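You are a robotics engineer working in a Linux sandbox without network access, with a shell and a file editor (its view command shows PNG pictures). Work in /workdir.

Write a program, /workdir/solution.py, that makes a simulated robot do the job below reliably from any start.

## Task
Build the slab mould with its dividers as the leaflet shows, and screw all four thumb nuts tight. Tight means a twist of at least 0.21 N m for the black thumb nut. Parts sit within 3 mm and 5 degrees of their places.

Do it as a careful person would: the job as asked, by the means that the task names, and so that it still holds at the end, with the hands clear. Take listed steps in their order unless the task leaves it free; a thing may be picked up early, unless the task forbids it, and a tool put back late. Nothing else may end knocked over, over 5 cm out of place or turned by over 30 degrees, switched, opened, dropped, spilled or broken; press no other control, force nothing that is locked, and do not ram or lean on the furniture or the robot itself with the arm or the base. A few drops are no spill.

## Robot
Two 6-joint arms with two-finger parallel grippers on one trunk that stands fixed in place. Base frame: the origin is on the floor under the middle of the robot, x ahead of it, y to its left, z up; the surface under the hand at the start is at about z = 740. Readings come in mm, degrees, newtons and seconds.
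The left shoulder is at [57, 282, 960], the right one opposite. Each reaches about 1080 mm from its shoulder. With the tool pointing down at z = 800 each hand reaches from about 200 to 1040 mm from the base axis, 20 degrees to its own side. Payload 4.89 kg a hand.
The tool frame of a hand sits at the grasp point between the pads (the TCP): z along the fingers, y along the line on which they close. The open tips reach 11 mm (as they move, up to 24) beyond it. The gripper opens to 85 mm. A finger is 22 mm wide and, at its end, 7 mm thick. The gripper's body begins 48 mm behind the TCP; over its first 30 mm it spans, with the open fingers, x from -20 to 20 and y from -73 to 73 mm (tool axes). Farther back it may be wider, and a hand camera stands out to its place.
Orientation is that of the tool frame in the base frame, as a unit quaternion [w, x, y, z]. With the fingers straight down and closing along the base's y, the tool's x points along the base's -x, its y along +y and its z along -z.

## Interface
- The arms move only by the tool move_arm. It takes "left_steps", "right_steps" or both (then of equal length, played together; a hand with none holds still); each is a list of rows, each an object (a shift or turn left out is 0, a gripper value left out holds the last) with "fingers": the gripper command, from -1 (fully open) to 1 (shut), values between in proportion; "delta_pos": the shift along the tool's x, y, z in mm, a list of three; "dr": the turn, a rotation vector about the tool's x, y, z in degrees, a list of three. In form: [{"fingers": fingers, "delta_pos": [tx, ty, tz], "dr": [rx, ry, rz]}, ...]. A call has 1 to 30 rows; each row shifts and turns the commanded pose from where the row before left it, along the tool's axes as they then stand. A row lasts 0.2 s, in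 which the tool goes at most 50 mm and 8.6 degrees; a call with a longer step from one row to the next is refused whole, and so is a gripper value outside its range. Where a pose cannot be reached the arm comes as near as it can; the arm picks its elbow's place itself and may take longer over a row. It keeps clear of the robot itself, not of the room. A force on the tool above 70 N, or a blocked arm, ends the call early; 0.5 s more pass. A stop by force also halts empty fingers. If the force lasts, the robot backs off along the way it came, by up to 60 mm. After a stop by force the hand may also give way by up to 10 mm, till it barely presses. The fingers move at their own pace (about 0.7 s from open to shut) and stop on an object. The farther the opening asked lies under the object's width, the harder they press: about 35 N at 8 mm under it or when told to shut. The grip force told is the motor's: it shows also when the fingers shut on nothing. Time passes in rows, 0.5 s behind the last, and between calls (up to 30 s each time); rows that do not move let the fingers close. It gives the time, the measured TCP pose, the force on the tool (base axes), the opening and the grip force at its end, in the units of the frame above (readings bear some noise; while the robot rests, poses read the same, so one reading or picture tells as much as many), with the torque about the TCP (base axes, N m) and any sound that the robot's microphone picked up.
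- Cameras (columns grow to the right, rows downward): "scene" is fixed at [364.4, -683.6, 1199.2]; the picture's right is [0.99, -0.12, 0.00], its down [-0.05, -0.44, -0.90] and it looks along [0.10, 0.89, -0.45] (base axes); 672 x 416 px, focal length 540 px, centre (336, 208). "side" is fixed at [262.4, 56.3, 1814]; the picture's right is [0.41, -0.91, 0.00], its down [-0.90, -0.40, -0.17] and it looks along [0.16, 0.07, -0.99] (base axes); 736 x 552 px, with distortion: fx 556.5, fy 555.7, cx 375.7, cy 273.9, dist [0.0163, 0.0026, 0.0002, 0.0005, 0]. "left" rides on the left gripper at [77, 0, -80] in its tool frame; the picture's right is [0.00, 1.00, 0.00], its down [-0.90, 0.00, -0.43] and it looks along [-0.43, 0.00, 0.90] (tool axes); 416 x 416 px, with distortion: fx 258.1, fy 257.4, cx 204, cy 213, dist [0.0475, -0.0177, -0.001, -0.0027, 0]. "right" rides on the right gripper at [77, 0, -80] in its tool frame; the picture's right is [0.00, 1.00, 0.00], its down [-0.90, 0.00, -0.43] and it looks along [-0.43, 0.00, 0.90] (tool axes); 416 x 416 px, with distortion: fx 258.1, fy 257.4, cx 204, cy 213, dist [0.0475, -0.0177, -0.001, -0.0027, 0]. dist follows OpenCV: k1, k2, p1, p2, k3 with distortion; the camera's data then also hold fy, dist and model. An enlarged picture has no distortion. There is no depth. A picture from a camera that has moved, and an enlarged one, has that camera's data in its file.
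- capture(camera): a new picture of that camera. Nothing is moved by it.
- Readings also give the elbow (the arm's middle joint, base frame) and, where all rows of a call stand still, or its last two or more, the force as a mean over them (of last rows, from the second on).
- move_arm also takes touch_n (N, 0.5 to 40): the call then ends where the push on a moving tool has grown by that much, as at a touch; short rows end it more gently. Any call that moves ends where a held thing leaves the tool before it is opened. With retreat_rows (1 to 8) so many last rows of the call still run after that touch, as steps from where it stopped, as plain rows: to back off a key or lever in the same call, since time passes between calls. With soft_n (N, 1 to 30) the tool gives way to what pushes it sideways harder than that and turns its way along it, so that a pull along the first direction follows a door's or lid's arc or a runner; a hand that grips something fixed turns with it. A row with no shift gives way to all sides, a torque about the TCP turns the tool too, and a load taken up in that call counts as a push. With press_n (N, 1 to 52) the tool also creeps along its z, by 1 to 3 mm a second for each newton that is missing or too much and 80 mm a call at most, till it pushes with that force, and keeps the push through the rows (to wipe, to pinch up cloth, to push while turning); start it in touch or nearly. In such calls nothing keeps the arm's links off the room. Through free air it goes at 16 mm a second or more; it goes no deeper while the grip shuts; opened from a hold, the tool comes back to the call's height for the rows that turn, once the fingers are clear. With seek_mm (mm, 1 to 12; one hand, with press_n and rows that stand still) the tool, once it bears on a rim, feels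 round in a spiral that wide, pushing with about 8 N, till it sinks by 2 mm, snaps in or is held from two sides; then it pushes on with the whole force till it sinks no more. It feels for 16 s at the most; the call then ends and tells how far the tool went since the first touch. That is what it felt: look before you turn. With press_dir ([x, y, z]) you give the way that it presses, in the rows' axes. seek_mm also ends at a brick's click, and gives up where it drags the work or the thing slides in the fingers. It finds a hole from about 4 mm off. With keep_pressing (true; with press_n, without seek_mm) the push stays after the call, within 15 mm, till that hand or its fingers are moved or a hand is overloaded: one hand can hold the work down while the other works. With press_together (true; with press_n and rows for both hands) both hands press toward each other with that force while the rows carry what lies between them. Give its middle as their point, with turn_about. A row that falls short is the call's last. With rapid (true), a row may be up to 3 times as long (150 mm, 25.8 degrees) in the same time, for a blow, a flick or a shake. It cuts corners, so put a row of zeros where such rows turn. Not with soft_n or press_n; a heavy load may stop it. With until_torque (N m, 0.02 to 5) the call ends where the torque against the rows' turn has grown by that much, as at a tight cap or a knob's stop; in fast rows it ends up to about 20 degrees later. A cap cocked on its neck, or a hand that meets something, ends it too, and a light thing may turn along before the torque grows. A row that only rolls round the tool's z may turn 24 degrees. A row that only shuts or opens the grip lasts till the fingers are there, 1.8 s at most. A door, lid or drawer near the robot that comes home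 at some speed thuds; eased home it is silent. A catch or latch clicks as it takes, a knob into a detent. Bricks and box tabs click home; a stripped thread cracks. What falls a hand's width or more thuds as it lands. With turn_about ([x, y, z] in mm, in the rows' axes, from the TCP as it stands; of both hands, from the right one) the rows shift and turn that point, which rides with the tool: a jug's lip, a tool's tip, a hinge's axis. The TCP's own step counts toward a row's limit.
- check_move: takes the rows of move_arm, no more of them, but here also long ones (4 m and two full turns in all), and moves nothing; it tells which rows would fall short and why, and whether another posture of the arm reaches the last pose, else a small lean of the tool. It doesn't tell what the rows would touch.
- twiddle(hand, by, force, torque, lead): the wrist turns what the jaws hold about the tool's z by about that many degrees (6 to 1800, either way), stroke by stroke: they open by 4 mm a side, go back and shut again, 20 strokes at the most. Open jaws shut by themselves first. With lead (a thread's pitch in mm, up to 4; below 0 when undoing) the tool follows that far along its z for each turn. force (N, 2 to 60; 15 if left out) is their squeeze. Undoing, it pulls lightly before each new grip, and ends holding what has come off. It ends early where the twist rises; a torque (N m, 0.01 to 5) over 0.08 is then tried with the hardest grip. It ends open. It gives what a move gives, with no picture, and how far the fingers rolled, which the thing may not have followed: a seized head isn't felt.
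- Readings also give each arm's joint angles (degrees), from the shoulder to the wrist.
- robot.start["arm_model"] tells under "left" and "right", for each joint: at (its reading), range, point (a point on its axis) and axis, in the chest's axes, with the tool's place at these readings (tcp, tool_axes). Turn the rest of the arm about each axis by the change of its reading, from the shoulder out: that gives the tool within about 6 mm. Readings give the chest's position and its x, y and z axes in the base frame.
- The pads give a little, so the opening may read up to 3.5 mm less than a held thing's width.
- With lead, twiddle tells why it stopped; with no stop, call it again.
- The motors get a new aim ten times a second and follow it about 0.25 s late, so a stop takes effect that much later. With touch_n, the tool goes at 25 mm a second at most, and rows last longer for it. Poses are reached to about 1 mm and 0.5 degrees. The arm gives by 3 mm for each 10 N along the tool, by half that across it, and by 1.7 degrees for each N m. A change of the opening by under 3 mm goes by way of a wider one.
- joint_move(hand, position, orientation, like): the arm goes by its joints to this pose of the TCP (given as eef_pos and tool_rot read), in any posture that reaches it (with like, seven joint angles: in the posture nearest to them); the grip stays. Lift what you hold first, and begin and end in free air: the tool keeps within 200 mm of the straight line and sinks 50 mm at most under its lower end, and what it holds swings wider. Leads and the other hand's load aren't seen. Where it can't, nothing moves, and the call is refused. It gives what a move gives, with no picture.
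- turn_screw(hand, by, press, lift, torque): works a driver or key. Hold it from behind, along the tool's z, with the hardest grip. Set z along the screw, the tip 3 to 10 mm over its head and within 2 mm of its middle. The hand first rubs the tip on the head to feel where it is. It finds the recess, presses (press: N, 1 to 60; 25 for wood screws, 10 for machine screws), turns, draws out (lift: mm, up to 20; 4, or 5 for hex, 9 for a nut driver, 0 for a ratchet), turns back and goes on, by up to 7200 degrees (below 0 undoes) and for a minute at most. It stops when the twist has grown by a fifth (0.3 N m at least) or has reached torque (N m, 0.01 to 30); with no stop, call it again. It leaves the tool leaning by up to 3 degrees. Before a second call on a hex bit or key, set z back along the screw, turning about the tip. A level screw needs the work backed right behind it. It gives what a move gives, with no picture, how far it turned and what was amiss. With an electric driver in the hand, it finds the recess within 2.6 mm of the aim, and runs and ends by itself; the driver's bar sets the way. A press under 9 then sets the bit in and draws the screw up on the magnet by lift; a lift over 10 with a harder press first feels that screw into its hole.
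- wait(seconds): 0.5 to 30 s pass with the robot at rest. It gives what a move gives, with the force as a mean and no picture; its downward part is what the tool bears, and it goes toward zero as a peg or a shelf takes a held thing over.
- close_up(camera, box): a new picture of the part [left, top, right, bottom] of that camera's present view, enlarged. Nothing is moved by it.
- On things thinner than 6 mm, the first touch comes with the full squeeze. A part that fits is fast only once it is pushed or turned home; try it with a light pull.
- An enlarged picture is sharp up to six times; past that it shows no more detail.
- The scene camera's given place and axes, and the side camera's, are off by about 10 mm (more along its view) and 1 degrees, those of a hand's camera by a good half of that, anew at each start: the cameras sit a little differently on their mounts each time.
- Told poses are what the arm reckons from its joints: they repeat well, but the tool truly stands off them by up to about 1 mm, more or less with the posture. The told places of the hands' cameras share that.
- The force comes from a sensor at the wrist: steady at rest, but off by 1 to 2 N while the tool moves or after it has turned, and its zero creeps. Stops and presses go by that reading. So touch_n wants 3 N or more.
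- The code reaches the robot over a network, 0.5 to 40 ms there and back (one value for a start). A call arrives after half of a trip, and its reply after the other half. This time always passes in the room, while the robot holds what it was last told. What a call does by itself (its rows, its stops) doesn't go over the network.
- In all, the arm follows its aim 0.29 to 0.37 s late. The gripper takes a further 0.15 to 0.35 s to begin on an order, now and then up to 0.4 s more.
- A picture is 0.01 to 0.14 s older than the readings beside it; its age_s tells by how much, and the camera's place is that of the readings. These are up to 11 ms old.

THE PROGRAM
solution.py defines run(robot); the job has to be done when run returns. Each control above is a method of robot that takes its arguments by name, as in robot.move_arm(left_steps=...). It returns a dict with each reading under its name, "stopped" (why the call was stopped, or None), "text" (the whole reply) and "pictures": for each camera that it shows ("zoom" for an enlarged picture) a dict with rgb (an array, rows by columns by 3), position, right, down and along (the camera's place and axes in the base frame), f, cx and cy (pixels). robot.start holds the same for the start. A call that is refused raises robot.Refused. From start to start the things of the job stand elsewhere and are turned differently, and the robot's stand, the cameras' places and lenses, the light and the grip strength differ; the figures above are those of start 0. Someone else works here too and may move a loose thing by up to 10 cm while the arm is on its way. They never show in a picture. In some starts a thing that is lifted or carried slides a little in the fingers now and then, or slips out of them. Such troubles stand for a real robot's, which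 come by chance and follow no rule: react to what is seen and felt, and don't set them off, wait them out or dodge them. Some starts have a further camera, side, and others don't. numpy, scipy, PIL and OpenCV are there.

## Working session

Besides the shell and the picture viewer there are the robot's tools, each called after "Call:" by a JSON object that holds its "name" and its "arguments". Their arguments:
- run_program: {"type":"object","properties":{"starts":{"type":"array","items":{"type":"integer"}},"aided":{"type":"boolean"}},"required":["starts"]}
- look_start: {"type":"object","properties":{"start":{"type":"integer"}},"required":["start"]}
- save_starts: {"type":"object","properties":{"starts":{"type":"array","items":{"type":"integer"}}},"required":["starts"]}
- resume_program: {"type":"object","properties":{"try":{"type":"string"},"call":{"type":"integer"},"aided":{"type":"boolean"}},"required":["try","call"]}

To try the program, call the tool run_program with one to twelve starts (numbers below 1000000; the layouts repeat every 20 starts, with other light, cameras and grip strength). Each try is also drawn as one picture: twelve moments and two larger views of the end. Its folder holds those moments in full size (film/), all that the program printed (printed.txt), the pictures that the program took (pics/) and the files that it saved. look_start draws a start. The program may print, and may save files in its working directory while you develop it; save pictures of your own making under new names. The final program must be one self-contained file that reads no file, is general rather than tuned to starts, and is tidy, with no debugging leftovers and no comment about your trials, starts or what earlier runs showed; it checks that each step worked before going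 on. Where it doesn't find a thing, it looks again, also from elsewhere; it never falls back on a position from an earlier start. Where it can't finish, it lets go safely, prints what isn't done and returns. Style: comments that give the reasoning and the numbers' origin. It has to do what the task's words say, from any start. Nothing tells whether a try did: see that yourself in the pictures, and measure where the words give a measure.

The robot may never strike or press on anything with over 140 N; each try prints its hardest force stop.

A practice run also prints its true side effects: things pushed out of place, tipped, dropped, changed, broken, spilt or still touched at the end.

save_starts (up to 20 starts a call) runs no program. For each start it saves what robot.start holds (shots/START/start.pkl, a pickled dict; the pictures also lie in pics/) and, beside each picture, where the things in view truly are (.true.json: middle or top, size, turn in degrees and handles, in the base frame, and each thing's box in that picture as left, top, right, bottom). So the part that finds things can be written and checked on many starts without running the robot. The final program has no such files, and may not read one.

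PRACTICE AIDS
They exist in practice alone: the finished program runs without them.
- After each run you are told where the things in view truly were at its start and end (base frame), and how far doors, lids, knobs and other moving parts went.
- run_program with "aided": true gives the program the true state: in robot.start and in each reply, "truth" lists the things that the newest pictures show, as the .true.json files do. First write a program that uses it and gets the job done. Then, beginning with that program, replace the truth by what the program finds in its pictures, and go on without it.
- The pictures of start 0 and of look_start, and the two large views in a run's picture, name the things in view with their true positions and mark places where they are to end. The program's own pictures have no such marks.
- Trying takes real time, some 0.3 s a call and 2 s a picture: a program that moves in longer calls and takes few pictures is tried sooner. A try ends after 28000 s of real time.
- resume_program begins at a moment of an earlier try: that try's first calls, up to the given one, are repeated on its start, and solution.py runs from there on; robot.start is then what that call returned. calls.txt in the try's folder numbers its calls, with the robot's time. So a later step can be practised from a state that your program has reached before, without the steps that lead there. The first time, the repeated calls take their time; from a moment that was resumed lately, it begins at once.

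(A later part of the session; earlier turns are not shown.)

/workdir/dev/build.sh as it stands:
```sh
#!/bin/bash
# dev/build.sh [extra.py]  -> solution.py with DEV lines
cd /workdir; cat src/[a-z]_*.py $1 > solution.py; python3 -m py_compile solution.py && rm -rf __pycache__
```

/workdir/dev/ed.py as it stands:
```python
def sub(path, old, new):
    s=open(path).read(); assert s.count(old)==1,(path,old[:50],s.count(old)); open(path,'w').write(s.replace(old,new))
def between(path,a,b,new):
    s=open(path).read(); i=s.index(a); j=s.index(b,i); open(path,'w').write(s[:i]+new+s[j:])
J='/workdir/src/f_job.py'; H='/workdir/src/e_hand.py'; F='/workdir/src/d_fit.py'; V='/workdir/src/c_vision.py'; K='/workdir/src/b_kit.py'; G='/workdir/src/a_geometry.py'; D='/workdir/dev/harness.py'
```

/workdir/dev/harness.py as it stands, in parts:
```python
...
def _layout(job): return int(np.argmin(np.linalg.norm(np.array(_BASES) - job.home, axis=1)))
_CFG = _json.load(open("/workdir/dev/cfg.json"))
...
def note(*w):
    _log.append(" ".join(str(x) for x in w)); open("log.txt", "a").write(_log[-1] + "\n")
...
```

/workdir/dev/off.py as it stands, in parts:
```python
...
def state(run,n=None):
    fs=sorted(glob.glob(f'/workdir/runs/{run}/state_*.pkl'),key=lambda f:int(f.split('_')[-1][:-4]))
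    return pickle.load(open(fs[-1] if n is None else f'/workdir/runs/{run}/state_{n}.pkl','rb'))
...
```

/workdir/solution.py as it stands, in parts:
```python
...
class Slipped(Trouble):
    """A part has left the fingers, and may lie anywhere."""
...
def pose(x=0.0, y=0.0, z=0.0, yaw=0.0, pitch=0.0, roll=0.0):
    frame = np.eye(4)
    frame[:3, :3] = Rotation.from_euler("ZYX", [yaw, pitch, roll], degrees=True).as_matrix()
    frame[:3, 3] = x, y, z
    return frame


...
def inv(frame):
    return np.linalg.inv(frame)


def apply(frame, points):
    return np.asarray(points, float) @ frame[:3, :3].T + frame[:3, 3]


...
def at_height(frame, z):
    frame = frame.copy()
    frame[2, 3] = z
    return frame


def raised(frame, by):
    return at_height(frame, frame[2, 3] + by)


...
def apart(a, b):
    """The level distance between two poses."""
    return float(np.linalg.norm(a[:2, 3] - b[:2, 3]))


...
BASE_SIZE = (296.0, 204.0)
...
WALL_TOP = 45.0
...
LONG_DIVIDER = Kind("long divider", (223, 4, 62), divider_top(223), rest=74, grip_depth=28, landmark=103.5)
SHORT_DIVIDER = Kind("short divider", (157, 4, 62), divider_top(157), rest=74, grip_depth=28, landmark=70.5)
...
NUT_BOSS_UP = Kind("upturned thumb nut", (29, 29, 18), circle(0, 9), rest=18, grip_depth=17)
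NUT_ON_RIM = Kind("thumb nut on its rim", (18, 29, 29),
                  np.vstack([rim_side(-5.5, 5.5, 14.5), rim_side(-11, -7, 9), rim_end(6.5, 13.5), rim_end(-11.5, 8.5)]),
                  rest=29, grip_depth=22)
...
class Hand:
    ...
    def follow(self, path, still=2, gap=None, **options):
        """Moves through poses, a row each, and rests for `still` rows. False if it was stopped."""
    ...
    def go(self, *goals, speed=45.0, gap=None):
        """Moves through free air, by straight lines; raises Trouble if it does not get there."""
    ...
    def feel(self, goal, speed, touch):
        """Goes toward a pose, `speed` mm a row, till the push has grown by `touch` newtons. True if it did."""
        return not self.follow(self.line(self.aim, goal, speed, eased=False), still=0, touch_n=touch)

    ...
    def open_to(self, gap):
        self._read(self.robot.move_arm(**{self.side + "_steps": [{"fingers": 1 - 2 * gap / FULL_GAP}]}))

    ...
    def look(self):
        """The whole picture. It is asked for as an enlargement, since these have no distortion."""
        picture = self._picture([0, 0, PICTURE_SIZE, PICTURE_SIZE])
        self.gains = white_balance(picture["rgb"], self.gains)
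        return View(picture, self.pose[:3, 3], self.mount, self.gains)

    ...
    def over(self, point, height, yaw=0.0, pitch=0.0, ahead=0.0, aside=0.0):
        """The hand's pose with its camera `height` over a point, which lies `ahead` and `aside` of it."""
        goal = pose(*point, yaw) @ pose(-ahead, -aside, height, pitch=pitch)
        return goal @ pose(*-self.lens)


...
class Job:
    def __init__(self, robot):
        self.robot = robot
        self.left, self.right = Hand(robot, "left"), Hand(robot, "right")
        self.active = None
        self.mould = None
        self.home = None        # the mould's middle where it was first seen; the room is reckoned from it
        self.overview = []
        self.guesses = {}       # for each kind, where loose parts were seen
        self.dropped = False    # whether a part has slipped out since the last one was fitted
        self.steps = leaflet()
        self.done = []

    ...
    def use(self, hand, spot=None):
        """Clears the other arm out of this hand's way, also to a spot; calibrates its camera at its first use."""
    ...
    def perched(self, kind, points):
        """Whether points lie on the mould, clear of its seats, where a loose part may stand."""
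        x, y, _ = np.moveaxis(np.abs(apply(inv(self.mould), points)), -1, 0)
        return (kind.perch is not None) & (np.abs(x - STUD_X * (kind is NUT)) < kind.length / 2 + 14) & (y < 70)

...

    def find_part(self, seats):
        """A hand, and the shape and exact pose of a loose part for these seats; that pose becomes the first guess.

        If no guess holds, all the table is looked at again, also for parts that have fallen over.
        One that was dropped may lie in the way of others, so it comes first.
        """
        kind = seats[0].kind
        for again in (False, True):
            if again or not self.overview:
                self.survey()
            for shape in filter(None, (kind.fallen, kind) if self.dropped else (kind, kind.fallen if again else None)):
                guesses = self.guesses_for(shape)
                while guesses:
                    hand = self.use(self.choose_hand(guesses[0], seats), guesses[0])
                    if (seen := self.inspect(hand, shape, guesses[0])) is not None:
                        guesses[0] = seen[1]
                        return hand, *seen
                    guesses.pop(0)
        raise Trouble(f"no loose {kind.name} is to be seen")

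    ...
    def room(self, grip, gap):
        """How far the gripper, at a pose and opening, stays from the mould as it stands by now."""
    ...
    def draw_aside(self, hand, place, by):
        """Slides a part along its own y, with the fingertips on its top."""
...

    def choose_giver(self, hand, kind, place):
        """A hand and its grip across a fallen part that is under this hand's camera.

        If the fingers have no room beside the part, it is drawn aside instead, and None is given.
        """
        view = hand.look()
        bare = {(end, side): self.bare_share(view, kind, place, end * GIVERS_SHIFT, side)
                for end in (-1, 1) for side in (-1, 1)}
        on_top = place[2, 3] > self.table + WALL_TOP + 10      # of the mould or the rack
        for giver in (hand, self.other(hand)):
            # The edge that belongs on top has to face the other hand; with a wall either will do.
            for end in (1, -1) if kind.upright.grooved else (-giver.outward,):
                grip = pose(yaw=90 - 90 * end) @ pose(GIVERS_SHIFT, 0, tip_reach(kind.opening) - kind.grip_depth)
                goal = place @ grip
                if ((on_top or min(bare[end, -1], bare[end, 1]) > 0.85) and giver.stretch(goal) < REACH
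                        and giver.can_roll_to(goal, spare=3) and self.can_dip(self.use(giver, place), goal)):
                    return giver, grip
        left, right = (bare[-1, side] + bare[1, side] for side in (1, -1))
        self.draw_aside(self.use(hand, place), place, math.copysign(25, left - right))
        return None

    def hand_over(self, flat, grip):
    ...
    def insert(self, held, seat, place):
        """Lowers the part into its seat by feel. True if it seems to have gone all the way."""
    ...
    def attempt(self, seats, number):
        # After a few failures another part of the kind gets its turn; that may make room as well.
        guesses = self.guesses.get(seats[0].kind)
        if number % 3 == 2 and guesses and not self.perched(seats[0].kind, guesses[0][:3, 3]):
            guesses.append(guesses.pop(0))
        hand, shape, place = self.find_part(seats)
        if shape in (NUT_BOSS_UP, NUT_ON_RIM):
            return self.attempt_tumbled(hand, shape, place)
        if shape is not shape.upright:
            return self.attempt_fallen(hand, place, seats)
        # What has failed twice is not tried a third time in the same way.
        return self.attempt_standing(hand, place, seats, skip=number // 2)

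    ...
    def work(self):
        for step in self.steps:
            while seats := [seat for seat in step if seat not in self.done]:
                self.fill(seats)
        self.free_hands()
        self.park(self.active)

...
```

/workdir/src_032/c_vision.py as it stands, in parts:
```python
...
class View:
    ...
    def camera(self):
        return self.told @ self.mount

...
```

View /workdir/view/ends.png

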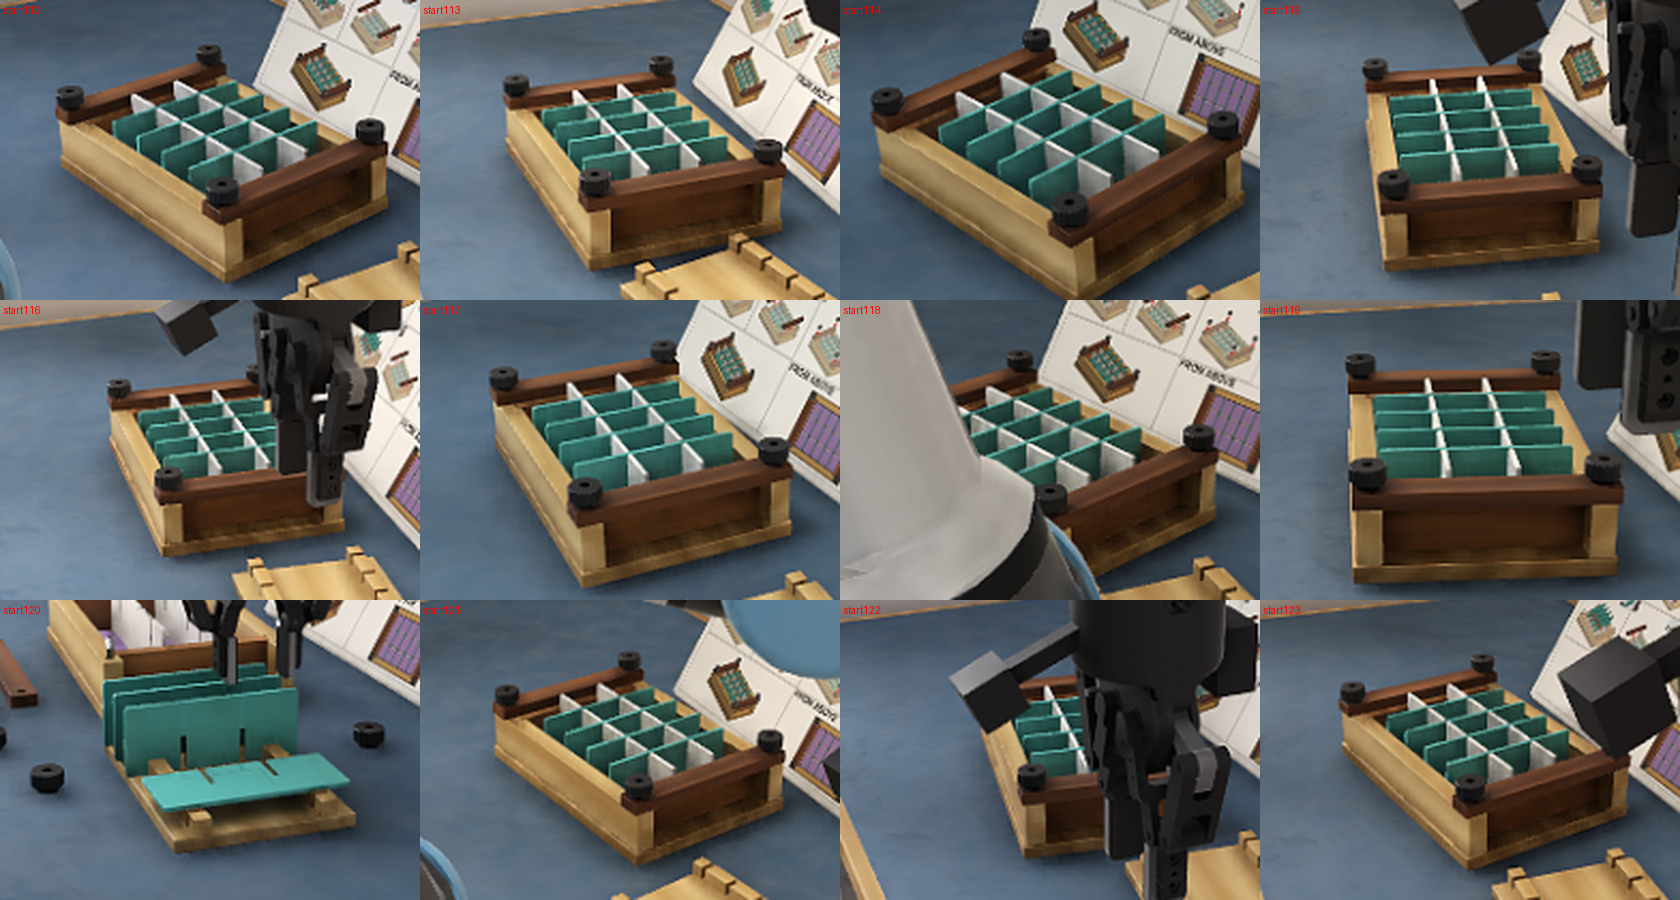

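View /workdir/view/t.png

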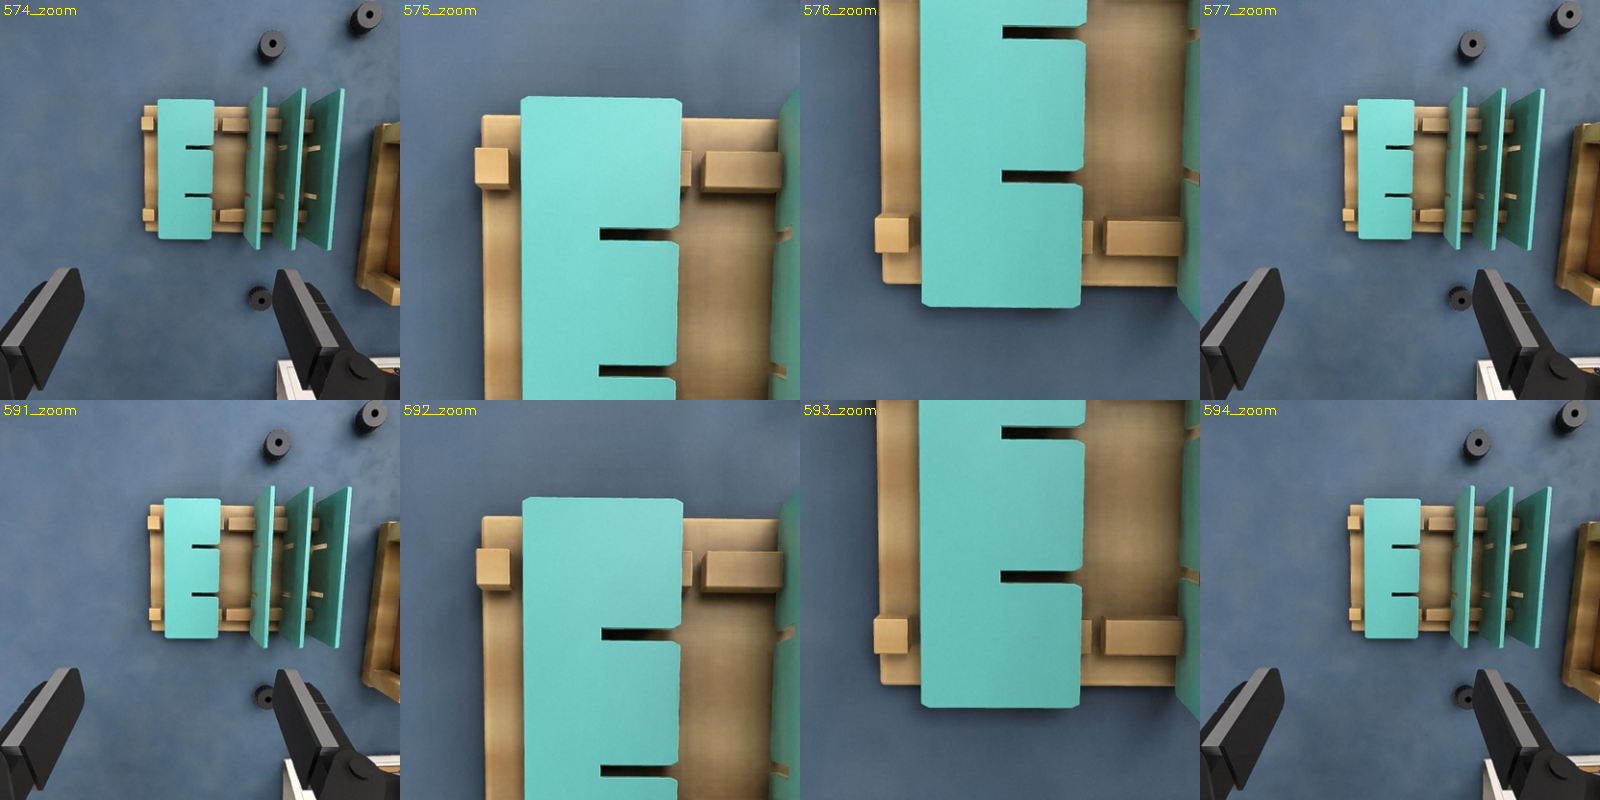

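```bash
cd /workdir; python3 - <<'EOF'
import sys; sys.path.insert(0,'dev')
from ed import *
sub(J,'''        self.dropped = False    # whether a part has slipped out since the last one was fitted
''','''        self.dropped = False    # whether a part has slipped out since the last one was fitted
        self.drawn_from = None  # where a fallen part lay when it was last drawn aside
''')
sub(J,'''    def find_part(self, seats):
''','''    def find_part(self, seats, fallen_first):
''')
sub(J,'''        If no guess holds, all the table is looked at again, also for parts that have fallen over.
        One that was dropped may lie in the way of others, so it comes first.
''','''        If no guess holds, all the table is looked at again, also for parts that have fallen over.
''')
sub(J,'''(kind.fallen, kind) if self.dropped else''','''(kind.fallen, kind) if fallen_first else''')
sub(J,'''    def choose_giver(self, hand, kind, place):
        """A hand and its grip across a fallen part that is under this hand's camera.

        If the fingers have no room beside the part, it is drawn aside instead, and None is given.
        """
''','''    def in_the_way(self, place):
        """Whether a fallen part lies on the mould, or on top of parts that stand."""
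        on_mould = np.all(np.abs(apply(inv(self.mould), place[:3, 3])[:2]) < np.array(BASE_SIZE) / 2 + 15)
        return on_mould or place[2, 3] > self.table + WALL_TOP + 10

    def choose_giver(self, hand, kind, place):
        """A hand and its grip across a fallen part that is under this hand's camera.

        If the fingers seem to have no room beside the part, it is drawn aside instead, and None is given.
        """
''')
sub(J,'''        on_top = place[2, 3] > self.table + WALL_TOP + 10      # of the mould or the rack
''','''        # On top of the mould, or on the rack, no bare ground shows beside a part. There, and where it
        # would not be drawn aside, the fingers feel for their room.
        by_feel = (place[2, 3] > self.table + 10 + (WALL_TOP if self.in_the_way(place) else kind.rest)
                   or self.drawn_from is not None and apart(self.drawn_from, place) < 5)
''')
sub(J,'''                if ((on_top or min(''','''                if ((by_feel or min(''')
sub(J,'''        self.draw_aside(self.use(hand, place), place, math.copysign(25, left - right))
''','''        self.draw_aside(self.use(hand, place), place, math.copysign(25, left - right))
        self.drawn_from = place
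''')
between(J,'''        # After a few failures another part of the kind gets its turn''','''        if shape in (NUT_BOSS_UP, NUT_ON_RIM):''','''        # A part that was dropped comes first, since it may hinder others. But after a few failures
        # another part of the kind gets its turn; that may make room as well.
        kind, change = seats[0].kind, number % 3 == 2
        standing, fallen = self.guesses.get(kind), self.guesses.get(kind.fallen)
        if change and standing and not self.perched(kind, standing[0][:3, 3]):
            standing.append(standing.pop(0))
        waits = change and fallen and not self.in_the_way(fallen[0])
        hand, shape, place = self.find_part(seats, fallen_first=self.dropped and not waits)
''')
EOF
cat > dev/x_rack.py <<'EOF'
# practice only: lay a divider down on its rack, then let the program recover
lay=None; state={"n":0,"did":False}
PLAN={1:(LONG_DIVIDER,0,8,9),2:(LONG_DIVIDER,1,8,9),3:(LONG_DIVIDER,1,8,18),4:(SHORT_DIVIDER,0,8,7),5:(SHORT_DIVIDER,0,-8,14),6:(LONG_DIVIDER,0,-8,14),7:(SHORT_DIVIDER,1,8,-10)}
_pick=Job.pick
def pick(self,hand,kind,place,grip):
    held=_pick(self,hand,kind,place,grip)
    plan=PLAN.get(_layout(self))
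    if plan and not state["did"] and kind is plan[0] and sum(s.kind is kind for s in self.done)==plan[1]:
        state["did"]=True
        out=place[:3,1]*(1 if place[1,1]<0 else -1)      # away from the mould
        sgn=1 if place[1,1]<0 else -1
        foot=place@pose(0,sgn*plan[3],-62+14+4)
        goal=foot@pose(roll=-sgn*plan[2])@pose(z=62)@grip
        hand.go(at_height(goal,hand.aim[2,3])); hand.feel(goal,3,6)
        hand.held=None; hand.open_to(50); hand.follow([],still=5); hand.go(raised(hand.aim,60))
        hand.look(); note("@@ laid down",plan[1:])
        raise Slipped("laid down")
    return held
Job.pick=pick
_wr=Job.attempt
def att(self,*a):
    if self.mould is not None and self.home is not None:
        plan=PLAN.get(_layout(self))
        need=6 if plan and plan[0] is LONG_DIVIDER else 10
        if len(self.done)>=need: note("@@ RECOVERED",self.active.reply["time"]); raise SystemExit
    return _wr(self,*a)
Job.attempt=att
_CFG["cap"]=1500
job.work()
EOF
echo '{"exec":"/workdir/dev/x_rack.py"}' > dev/cfg.json; dev/build.sh dev/harness.py
```

```text
(no output)
```

```bash
cd /workdir; sed -i 's/hand.open_to(50)/hand.open_to(30)/' dev/x_rack.py; grep -c "open_to(30)" dev/x_rack.py
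```

```text
1
```

Call:
{"name": "run_program", "arguments": {"starts": [120,101,102,123,104,105,106], "aided": true}}

```text
start 120: the program ran to its end; ended at 1240 s after 773 calls; force stops 0; side effects: none; picture: runs/038_start120/film.png
truly, at the start (base frame, mm): mould base middle [525.0, 164.0, 782.0], turned -91.0 degrees; long mould wall middle [553.0, 572.0, 762.0], turned 15.0 degrees; short mould wall middle [438.0, 408.0, 762.0], turned -94.0 degrees; long divider middle [478.0, -209.0, 783.0], turned 0.0 degrees; dark batten middle [355.0, 190.0, 747.0], turned 1.0 degrees; long mould wall middle [437.0, 464.0, 762.0], turned 0.0 degrees; short mould wall middle [477.0, 352.0, 762.0], turned 96.0 degrees; long divider middle [478.0, -245.0, 783.0], turned 0.0 degrees; dark batten middle [295.0, 257.0, 747.0], turned 179.0 degrees; short divider middle [478.0, -65.0, 783.0], turned 0.0 degrees; short divider middle [478.0, -101.0, 783.0], turned 0.0 degrees; short divider middle [478.0, -137.0, 783.0], turned 0.0 degrees; short divider middle [478.0, -173.0, 783.0], turned 0.0 degrees; black thumb nut middle [640.0, -114.0, 749.0], turned -38.0 degrees; black thumb nut middle [306.0, 79.0, 749.0], turned -176.0 degrees; black thumb nut middle [337.0, -116.0, 749.0], turned -6.0 degrees
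truly, at the end (base frame, mm): mould base middle [525.0, 164.0, 782.0], turned -91.0 degrees; long mould wall middle [615.0, 161.0, 779.0], turned 89.0 degrees; short mould wall middle [527.0, 279.0, 779.0], turned -91.0 degrees; long divider middle [498.0, 164.0, 788.0], turned 89.0 degrees; dark batten middle [355.0, 190.0, 747.0], turned 1.0 degrees; long mould wall middle [436.0, 165.0, 779.0], turned -91.0 degrees; short mould wall middle [522.0, 48.0, 779.0], turned 89.0 degrees; long divider middle [552.0, 163.0, 788.0], turned 89.0 degrees; dark batten middle [295.0, 257.0, 747.0], turned 179.0 degrees; short divider middle [526.0, 229.0, 788.0], turned -1.0 degrees; short divider middle [526.0, 186.0, 788.0], turned -1.0 degrees; short divider middle [524.0, 141.0, 788.0], turned -1.0 degrees; short divider middle [524.0, 98.0, 788.0], turned -1.0 degrees; black thumb nut middle [640.0, -114.0, 749.0], turned -38.0 degrees; black thumb nut middle [306.0, 79.0, 749.0], turned -176.0 degrees; black thumb nut middle [337.0, -116.0, 749.0], turned -6.0 degrees
Trying again: the long wall has slipped out of the fingers
The far long wall is in place.
The near long wall is in place.
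The left short wall is in place.
The right short wall is in place.
The far long divider is in place.
The near long divider is in place.
The short divider 1 is in place.
The short divider 2 is in place.
The short divider 3 is in place.
The short divider 4 is in place.

start 101: the program ran to its end; ended at 1182 s after 662 calls; force stops 0; side effects: none; picture: runs/038_start101/film.png
truly, at the start (base frame, mm): mould base middle [614.0, 119.0, 782.0], turned 94.0 degrees; long mould wall middle [512.0, 518.0, 762.0], turned 0.0 degrees; short mould wall middle [455.0, 421.0, 762.0], turned 99.0 degrees; long divider middle [528.0, -249.0, 783.0], turned 6.0 degrees; dark batten middle [421.0, 232.0, 747.0], turned 179.0 degrees; long mould wall middle [504.0, 617.0, 762.0], turned -166.0 degrees; short mould wall middle [566.0, 354.0, 762.0], turned -102.0 degrees; long divider middle [531.0, -285.0, 783.0], turned 6.0 degrees; dark batten middle [364.0, 222.0, 747.0], turned 4.0 degrees; short divider middle [513.0, -106.0, 783.0], turned 6.0 degrees; short divider middle [516.0, -141.0, 783.0], turned 6.0 degrees; short divider middle [520.0, -177.0, 783.0], turned 6.0 degrees; short divider middle [524.0, -213.0, 783.0], turned 6.0 degrees; black thumb nut middle [706.0, -93.0, 749.0], turned 48.0 degrees; black thumb nut middle [363.0, -163.0, 749.0], turned 146.0 degrees; black thumb nut middle [437.0, -38.0, 749.0], turned 21.0 degrees
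truly, at the end (base frame, mm): mould base middle [614.0, 119.0, 782.0], turned 94.0 degrees; long mould wall middle [525.0, 113.0, 779.0], turned -87.0 degrees; short mould wall middle [621.0, 3.0, 779.0], turned 94.0 degrees; long divider middle [641.0, 120.0, 788.0], turned 93.0 degrees; dark batten middle [421.0, 232.0, 747.0], turned 179.0 degrees; long mould wall middle [703.0, 124.0, 779.0], turned 94.0 degrees; short mould wall middle [607.0, 234.0, 779.0], turned -86.0 degrees; long divider middle [587.0, 116.0, 788.0], turned 93.0 degrees; dark batten middle [364.0, 222.0, 747.0], turned 4.0 degrees; short divider middle [513.0, -106.0, 783.0], turned 6.0 degrees; short divider middle [516.0, -141.0, 783.0], turned 6.0 degrees; short divider middle [520.0, -177.0, 783.0], turned 6.0 degrees; short divider middle [524.0, -213.0, 783.0], turned 6.0 degrees; black thumb nut middle [706.0, -93.0, 749.0], turned 48.0 degrees; black thumb nut middle [363.0, -163.0, 749.0], turned 146.0 degrees; black thumb nut middle [437.0, -38.0, 749.0], turned 21.0 degrees
The far long wall is in place.
The near long wall is in place.
The right short wall is in place.
Trying again: the short wall has slipped out of the fingers
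The left short wall is in place.
Trying again: laid down
The far long divider is in place.
The near long divider is in place.

start 102: the program ran to its end; ended at 1500 s after 795 calls; force stops 0; side effects: slab long is still touched; picture: runs/038_start102/film.png
truly, at the start (base frame, mm): mould base middle [633.0, 91.0, 782.0], turned -99.0 degrees; long mould wall middle [697.0, 396.0, 762.0], turned 179.0 degrees; short mould wall middle [612.0, 304.0, 762.0], turned -86.0 degrees; long divider middle [648.0, -265.0, 783.0], turned -7.0 degrees; dark batten middle [469.0, 195.0, 747.0], turned -4.0 degrees; long mould wall middle [712.0, 520.0, 762.0], turned -9.0 degrees; short mould wall middle [465.0, 449.0, 762.0], turned 160.0 degrees; long divider middle [644.0, -301.0, 783.0], turned -7.0 degrees; dark batten middle [411.0, 236.0, 747.0], turned 179.0 degrees; short divider middle [665.0, -122.0, 783.0], turned -7.0 degrees; short divider middle [661.0, -158.0, 783.0], turned -7.0 degrees; short divider middle [657.0, -194.0, 783.0], turned -7.0 degrees; short divider middle [653.0, -229.0, 783.0], turned -7.0 degrees; black thumb nut middle [450.0, -150.0, 749.0], turned 72.0 degrees; black thumb nut middle [426.0, -88.0, 749.0], turned -149.0 degrees; black thumb nut middle [428.0, -7.0, 749.0], turned 115.0 degrees
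truly, at the end (base frame, mm): mould base middle [633.0, 91.0, 782.0], turned -99.0 degrees; long mould wall middle [545.0, 104.0, 779.0], turned -99.0 degrees; short mould wall middle [651.0, 205.0, 779.0], turned -99.0 degrees; long divider middle [595.0, -188.0, 937.0], turned -180.0 degrees; dark batten middle [469.0, 195.0, 747.0], turned -4.0 degrees; long mould wall middle [721.0, 77.0, 779.0], turned 81.0 degrees; short mould wall middle [615.0, -23.0, 779.0], turned 81.0 degrees; long divider middle [660.0, 87.0, 788.0], turned 81.0 degrees; dark batten middle [411.0, 236.0, 747.0], turned 179.0 degrees; short divider middle [665.0, -122.0, 783.0], turned -7.0 degrees; short divider middle [661.0, -158.0, 783.0], turned -7.0 degrees; short divider middle [657.0, -194.0, 783.0], turned -7.0 degrees; short divider middle [653.0, -229.0, 783.0], turned -7.0 degrees; black thumb nut middle [450.0, -150.0, 749.0], turned 72.0 degrees; black thumb nut middle [426.0, -88.0, 749.0], turned -149.0 degrees; black thumb nut middle [428.0, -7.0, 749.0], turned 115.0 degrees
The far long wall is in place.
The near long wall is in place.
The right short wall is in place.
The left short wall is in place.
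The far long divider is in place.
Trying again: laid down

start 123: the program ran to its end; ended at 1138 s after 718 calls; force stops 0; side effects: none; picture: runs/038_start123/film.png
truly, at the start (base frame, mm): mould base middle [533.0, 97.0, 782.0], turned -80.0 degrees; long mould wall middle [534.0, 489.0, 762.0], turned 14.0 degrees; short mould wall middle [543.0, 347.0, 762.0], turned 79.0 degrees; long divider middle [532.0, -271.0, 783.0], turned -3.0 degrees; dark batten middle [374.0, 157.0, 747.0], turned -1.0 degrees; long mould wall middle [487.0, 411.0, 762.0], turned -3.0 degrees; short mould wall middle [488.0, 290.0, 762.0], turned -90.0 degrees; long divider middle [530.0, -307.0, 783.0], turned -3.0 degrees; dark batten middle [306.0, 173.0, 747.0], turned 8.0 degrees; short divider middle [540.0, -127.0, 783.0], turned -3.0 degrees; short divider middle [538.0, -163.0, 783.0], turned -3.0 degrees; short divider middle [536.0, -199.0, 783.0], turned -3.0 degrees; short divider middle [534.0, -235.0, 783.0], turned -3.0 degrees; black thumb nut middle [329.0, -87.0, 749.0], turned -138.0 degrees; black thumb nut middle [337.0, -342.0, 749.0], turned 107.0 degrees; black thumb nut middle [384.0, -173.0, 749.0], turned 52.0 degrees
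truly, at the end (base frame, mm): mould base middle [533.0, 97.0, 782.0], turned -80.0 degrees; long mould wall middle [620.0, 113.0, 779.0], turned 100.0 degrees; short mould wall middle [554.0, -17.0, 779.0], turned 100.0 degrees; long divider middle [506.0, 93.0, 788.0], turned -79.0 degrees; dark batten middle [374.0, 157.0, 747.0], turned -1.0 degrees; long mould wall middle [445.0, 80.0, 779.0], turned -80.0 degrees; short mould wall middle [512.0, 210.0, 779.0], turned -80.0 degrees; long divider middle [560.0, 102.0, 788.0], turned -79.0 degrees; dark batten middle [306.0, 173.0, 747.0], turned 8.0 degrees; short divider middle [521.0, 162.0, 788.0], turned 10.0 degrees; short divider middle [529.0, 119.0, 788.0], turned 10.0 degrees; short divider middle [537.0, 75.0, 788.0], turned 10.0 degrees; short divider middle [545.0, 32.0, 788.0], turned 10.0 degrees; black thumb nut middle [329.0, -87.0, 749.0], turned -138.0 degrees; black thumb nut middle [337.0, -342.0, 749.0], turned 107.0 degrees; black thumb nut middle [384.0, -173.0, 749.0], turned 52.0 degrees
The far long wall is in place.
The near long wall is in place.
The right short wall is in place.
The left short wall is in place.
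The far long divider is in place.
The near long divider is in place.
The short divider 1 is in place.
The short divider 2 is in place.
The short divider 3 is in place.
The short divider 4 is in place.

start 104: the program ran to its end; ended at 1304 s after 810 calls; force stops 0; side effects: none; picture: runs/038_start104/film.png
truly, at the start (base frame, mm): mould base middle [596.0, 69.0, 782.0], turned -93.0 degrees; long mould wall middle [556.0, 412.0, 762.0], turned -2.0 degrees; short mould wall middle [559.0, 304.0, 762.0], turned -99.0 degrees; long divider middle [515.0, -261.0, 783.0], turned 2.0 degrees; dark batten middle [436.0, 120.0, 747.0], turned 6.0 degrees; long mould wall middle [567.0, 356.0, 762.0], turned -2.0 degrees; short mould wall middle [517.0, 253.0, 762.0], turned -90.0 degrees; long divider middle [516.0, -297.0, 783.0], turned 2.0 degrees; dark batten middle [342.0, 181.0, 747.0], turned -7.0 degrees; short divider middle [511.0, -117.0, 783.0], turned 2.0 degrees; short divider middle [512.0, -153.0, 783.0], turned 2.0 degrees; short divider middle [513.0, -189.0, 783.0], turned 2.0 degrees; short divider middle [514.0, -225.0, 783.0], turned 2.0 degrees; black thumb nut middle [362.0, 31.0, 749.0], turned -92.0 degrees; black thumb nut middle [382.0, -57.0, 749.0], turned -88.0 degrees; black thumb nut middle [413.0, 301.0, 749.0], turned -150.0 degrees
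truly, at the end (base frame, mm): mould base middle [596.0, 69.0, 782.0], turned -93.0 degrees; long mould wall middle [685.0, 65.0, 779.0], turned 87.0 degrees; short mould wall middle [602.0, 185.0, 779.0], turned -93.0 degrees; long divider middle [569.0, 71.0, 788.0], turned 87.0 degrees; dark batten middle [436.0, 120.0, 747.0], turned 6.0 degrees; long mould wall middle [507.0, 74.0, 779.0], turned -93.0 degrees; short mould wall middle [590.0, -46.0, 779.0], turned 87.0 degrees; long divider middle [623.0, 68.0, 788.0], turned 87.0 degrees; dark batten middle [342.0, 181.0, 747.0], turned -7.0 degrees; short divider middle [599.0, 135.0, 788.0], turned -3.0 degrees; short divider middle [597.0, 92.0, 788.0], turned -3.0 degrees; short divider middle [595.0, 48.0, 788.0], turned -3.0 degrees; short divider middle [592.0, 3.0, 788.0], turned -3.0 degrees; black thumb nut middle [362.0, 31.0, 749.0], turned -92.0 degrees; black thumb nut middle [382.0, -57.0, 749.0], turned -88.0 degrees; black thumb nut middle [413.0, 301.0, 749.0], turned -150.0 degrees
The far long wall is in place.
The near long wall is in place.
The left short wall is in place.
The right short wall is in place.
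The far long divider is in place.
The near long divider is in place.
Trying again: laid down
The short divider 1 is in place.
The short divider 2 is in place.
The short divider 3 is in place.
The short divider 4 is in place.

start 105: the program ran to its end; ended at 1430 s after 885 calls; force stops 0; side effects: none; picture: runs/038_start105/film.png
truly, at the start (base frame, mm): mould base middle [597.0, 137.0, 782.0], turned -96.0 degrees; long mould wall middle [568.0, 576.0, 762.0], turned -24.0 degrees; short mould wall middle [545.0, 393.0, 762.0], turned -95.0 degrees; long divider middle [526.0, -226.0, 783.0], turned 4.0 degrees; dark batten middle [438.0, 161.0, 747.0], turned 0.0 degrees; long mould wall middle [517.0, 450.0, 762.0], turned 4.0 degrees; short mould wall middle [580.0, 329.0, 762.0], turned -83.0 degrees; long divider middle [529.0, -262.0, 783.0], turned 4.0 degrees; dark batten middle [373.0, 155.0, 747.0], turned -175.0 degrees; short divider middle [516.0, -82.0, 783.0], turned 4.0 degrees; short divider middle [518.0, -118.0, 783.0], turned 4.0 degrees; short divider middle [521.0, -154.0, 783.0], turned 4.0 degrees; short divider middle [524.0, -190.0, 783.0], turned 4.0 degrees; black thumb nut middle [422.0, -7.0, 749.0], turned -180.0 degrees; black thumb nut middle [706.0, -61.0, 749.0], turned 163.0 degrees; black thumb nut middle [366.0, -193.0, 749.0], turned -54.0 degrees
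truly, at the end (base frame, mm): mould base middle [597.0, 137.0, 782.0], turned -96.0 degrees; long mould wall middle [686.0, 128.0, 779.0], turned 84.0 degrees; short mould wall middle [610.0, 252.0, 779.0], turned -96.0 degrees; long divider middle [570.0, 140.0, 788.0], turned 84.0 degrees; dark batten middle [438.0, 161.0, 747.0], turned 0.0 degrees; long mould wall middle [508.0, 147.0, 779.0], turned -96.0 degrees; short mould wall middle [584.0, 22.0, 779.0], turned 84.0 degrees; long divider middle [624.0, 134.0, 788.0], turned 84.0 degrees; dark batten middle [373.0, 155.0, 747.0], turned -175.0 degrees; short divider middle [600.0, 159.0, 788.0], turned -6.0 degrees; short divider middle [589.0, 71.0, 788.0], turned -6.0 degrees; short divider middle [595.0, 115.0, 788.0], turned -6.0 degrees; short divider middle [604.0, 203.0, 788.0], turned 174.0 degrees; black thumb nut middle [422.0, -7.0, 749.0], turned -180.0 degrees; black thumb nut middle [706.0, -61.0, 749.0], turned 163.0 degrees; black thumb nut middle [366.0, -193.0, 749.0], turned -54.0 degrees
The far long wall is in place.
The near long wall is in place.
The left short wall is in place.
The right short wall is in place.
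The far long divider is in place.
The near long divider is in place.
Trying again: laid down
Trying again: the hand met something on its way to the fallen short divider
The short divider 2 is in place.
The short divider 1 is in place.
The short divider 3 is in place.
The short divider 4 is in place.

start 106: the program ran to its end; ended at 1170 s after 672 calls; force stops 0; side effects: none; picture: runs/038_start106/film.png
truly, at the start (base frame, mm): mould base middle [535.0, 30.0, 782.0], turned -97.0 degrees; long mould wall middle [431.0, 459.0, 762.0], turned 17.0 degrees; short mould wall middle [550.0, 311.0, 762.0], turned -79.0 degrees; long divider middle [536.0, -331.0, 783.0], turned -9.0 degrees; dark batten middle [358.0, 213.0, 747.0], turned -9.0 degrees; long mould wall middle [599.0, 370.0, 762.0], turned -1.0 degrees; short mould wall middle [562.0, 226.0, 762.0], turned -88.0 degrees; long divider middle [531.0, -367.0, 783.0], turned -9.0 degrees; dark batten middle [286.0, 86.0, 747.0], turned -3.0 degrees; short divider middle [558.0, -189.0, 783.0], turned -9.0 degrees; short divider middle [553.0, -224.0, 783.0], turned -9.0 degrees; short divider middle [547.0, -260.0, 783.0], turned -9.0 degrees; short divider middle [542.0, -296.0, 783.0], turned -9.0 degrees; black thumb nut middle [357.0, -84.0, 749.0], turned -84.0 degrees; black thumb nut middle [408.0, -263.0, 749.0], turned 122.0 degrees; black thumb nut middle [428.0, 247.0, 749.0], turned -41.0 degrees
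truly, at the end (base frame, mm): mould base middle [535.0, 30.0, 782.0], turned -97.0 degrees; long mould wall middle [623.0, 19.0, 779.0], turned 83.0 degrees; short mould wall middle [521.0, -84.0, 779.0], turned 82.0 degrees; long divider middle [562.0, 27.0, 788.0], turned -97.0 degrees; dark batten middle [358.0, 213.0, 747.0], turned -9.0 degrees; long mould wall middle [446.0, 42.0, 779.0], turned -97.0 degrees; short mould wall middle [550.0, 145.0, 779.0], turned -97.0 degrees; long divider middle [508.0, 34.0, 788.0], turned 83.0 degrees; dark batten middle [286.0, 86.0, 747.0], turned -3.0 degrees; short divider middle [559.0, -184.0, 783.0], turned -9.0 degrees; short divider middle [553.0, -220.0, 783.0], turned -9.0 degrees; short divider middle [548.0, -254.0, 783.0], turned -9.0 degrees; short divider middle [543.0, -289.0, 783.0], turned -9.0 degrees; black thumb nut middle [357.0, -84.0, 749.0], turned -84.0 degrees; black thumb nut middle [408.0, -263.0, 749.0], turned 122.0 degrees; black thumb nut middle [428.0, 247.0, 749.0], turned -41.0 degrees
The far long wall is in place.
The near long wall is in place.
The left short wall is in place.
The right short wall is in place.
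Trying again: laid down
Trying again: the hand met something on its way to the fallen long divider
The far long divider is in place.
The near long divider is in place.
```

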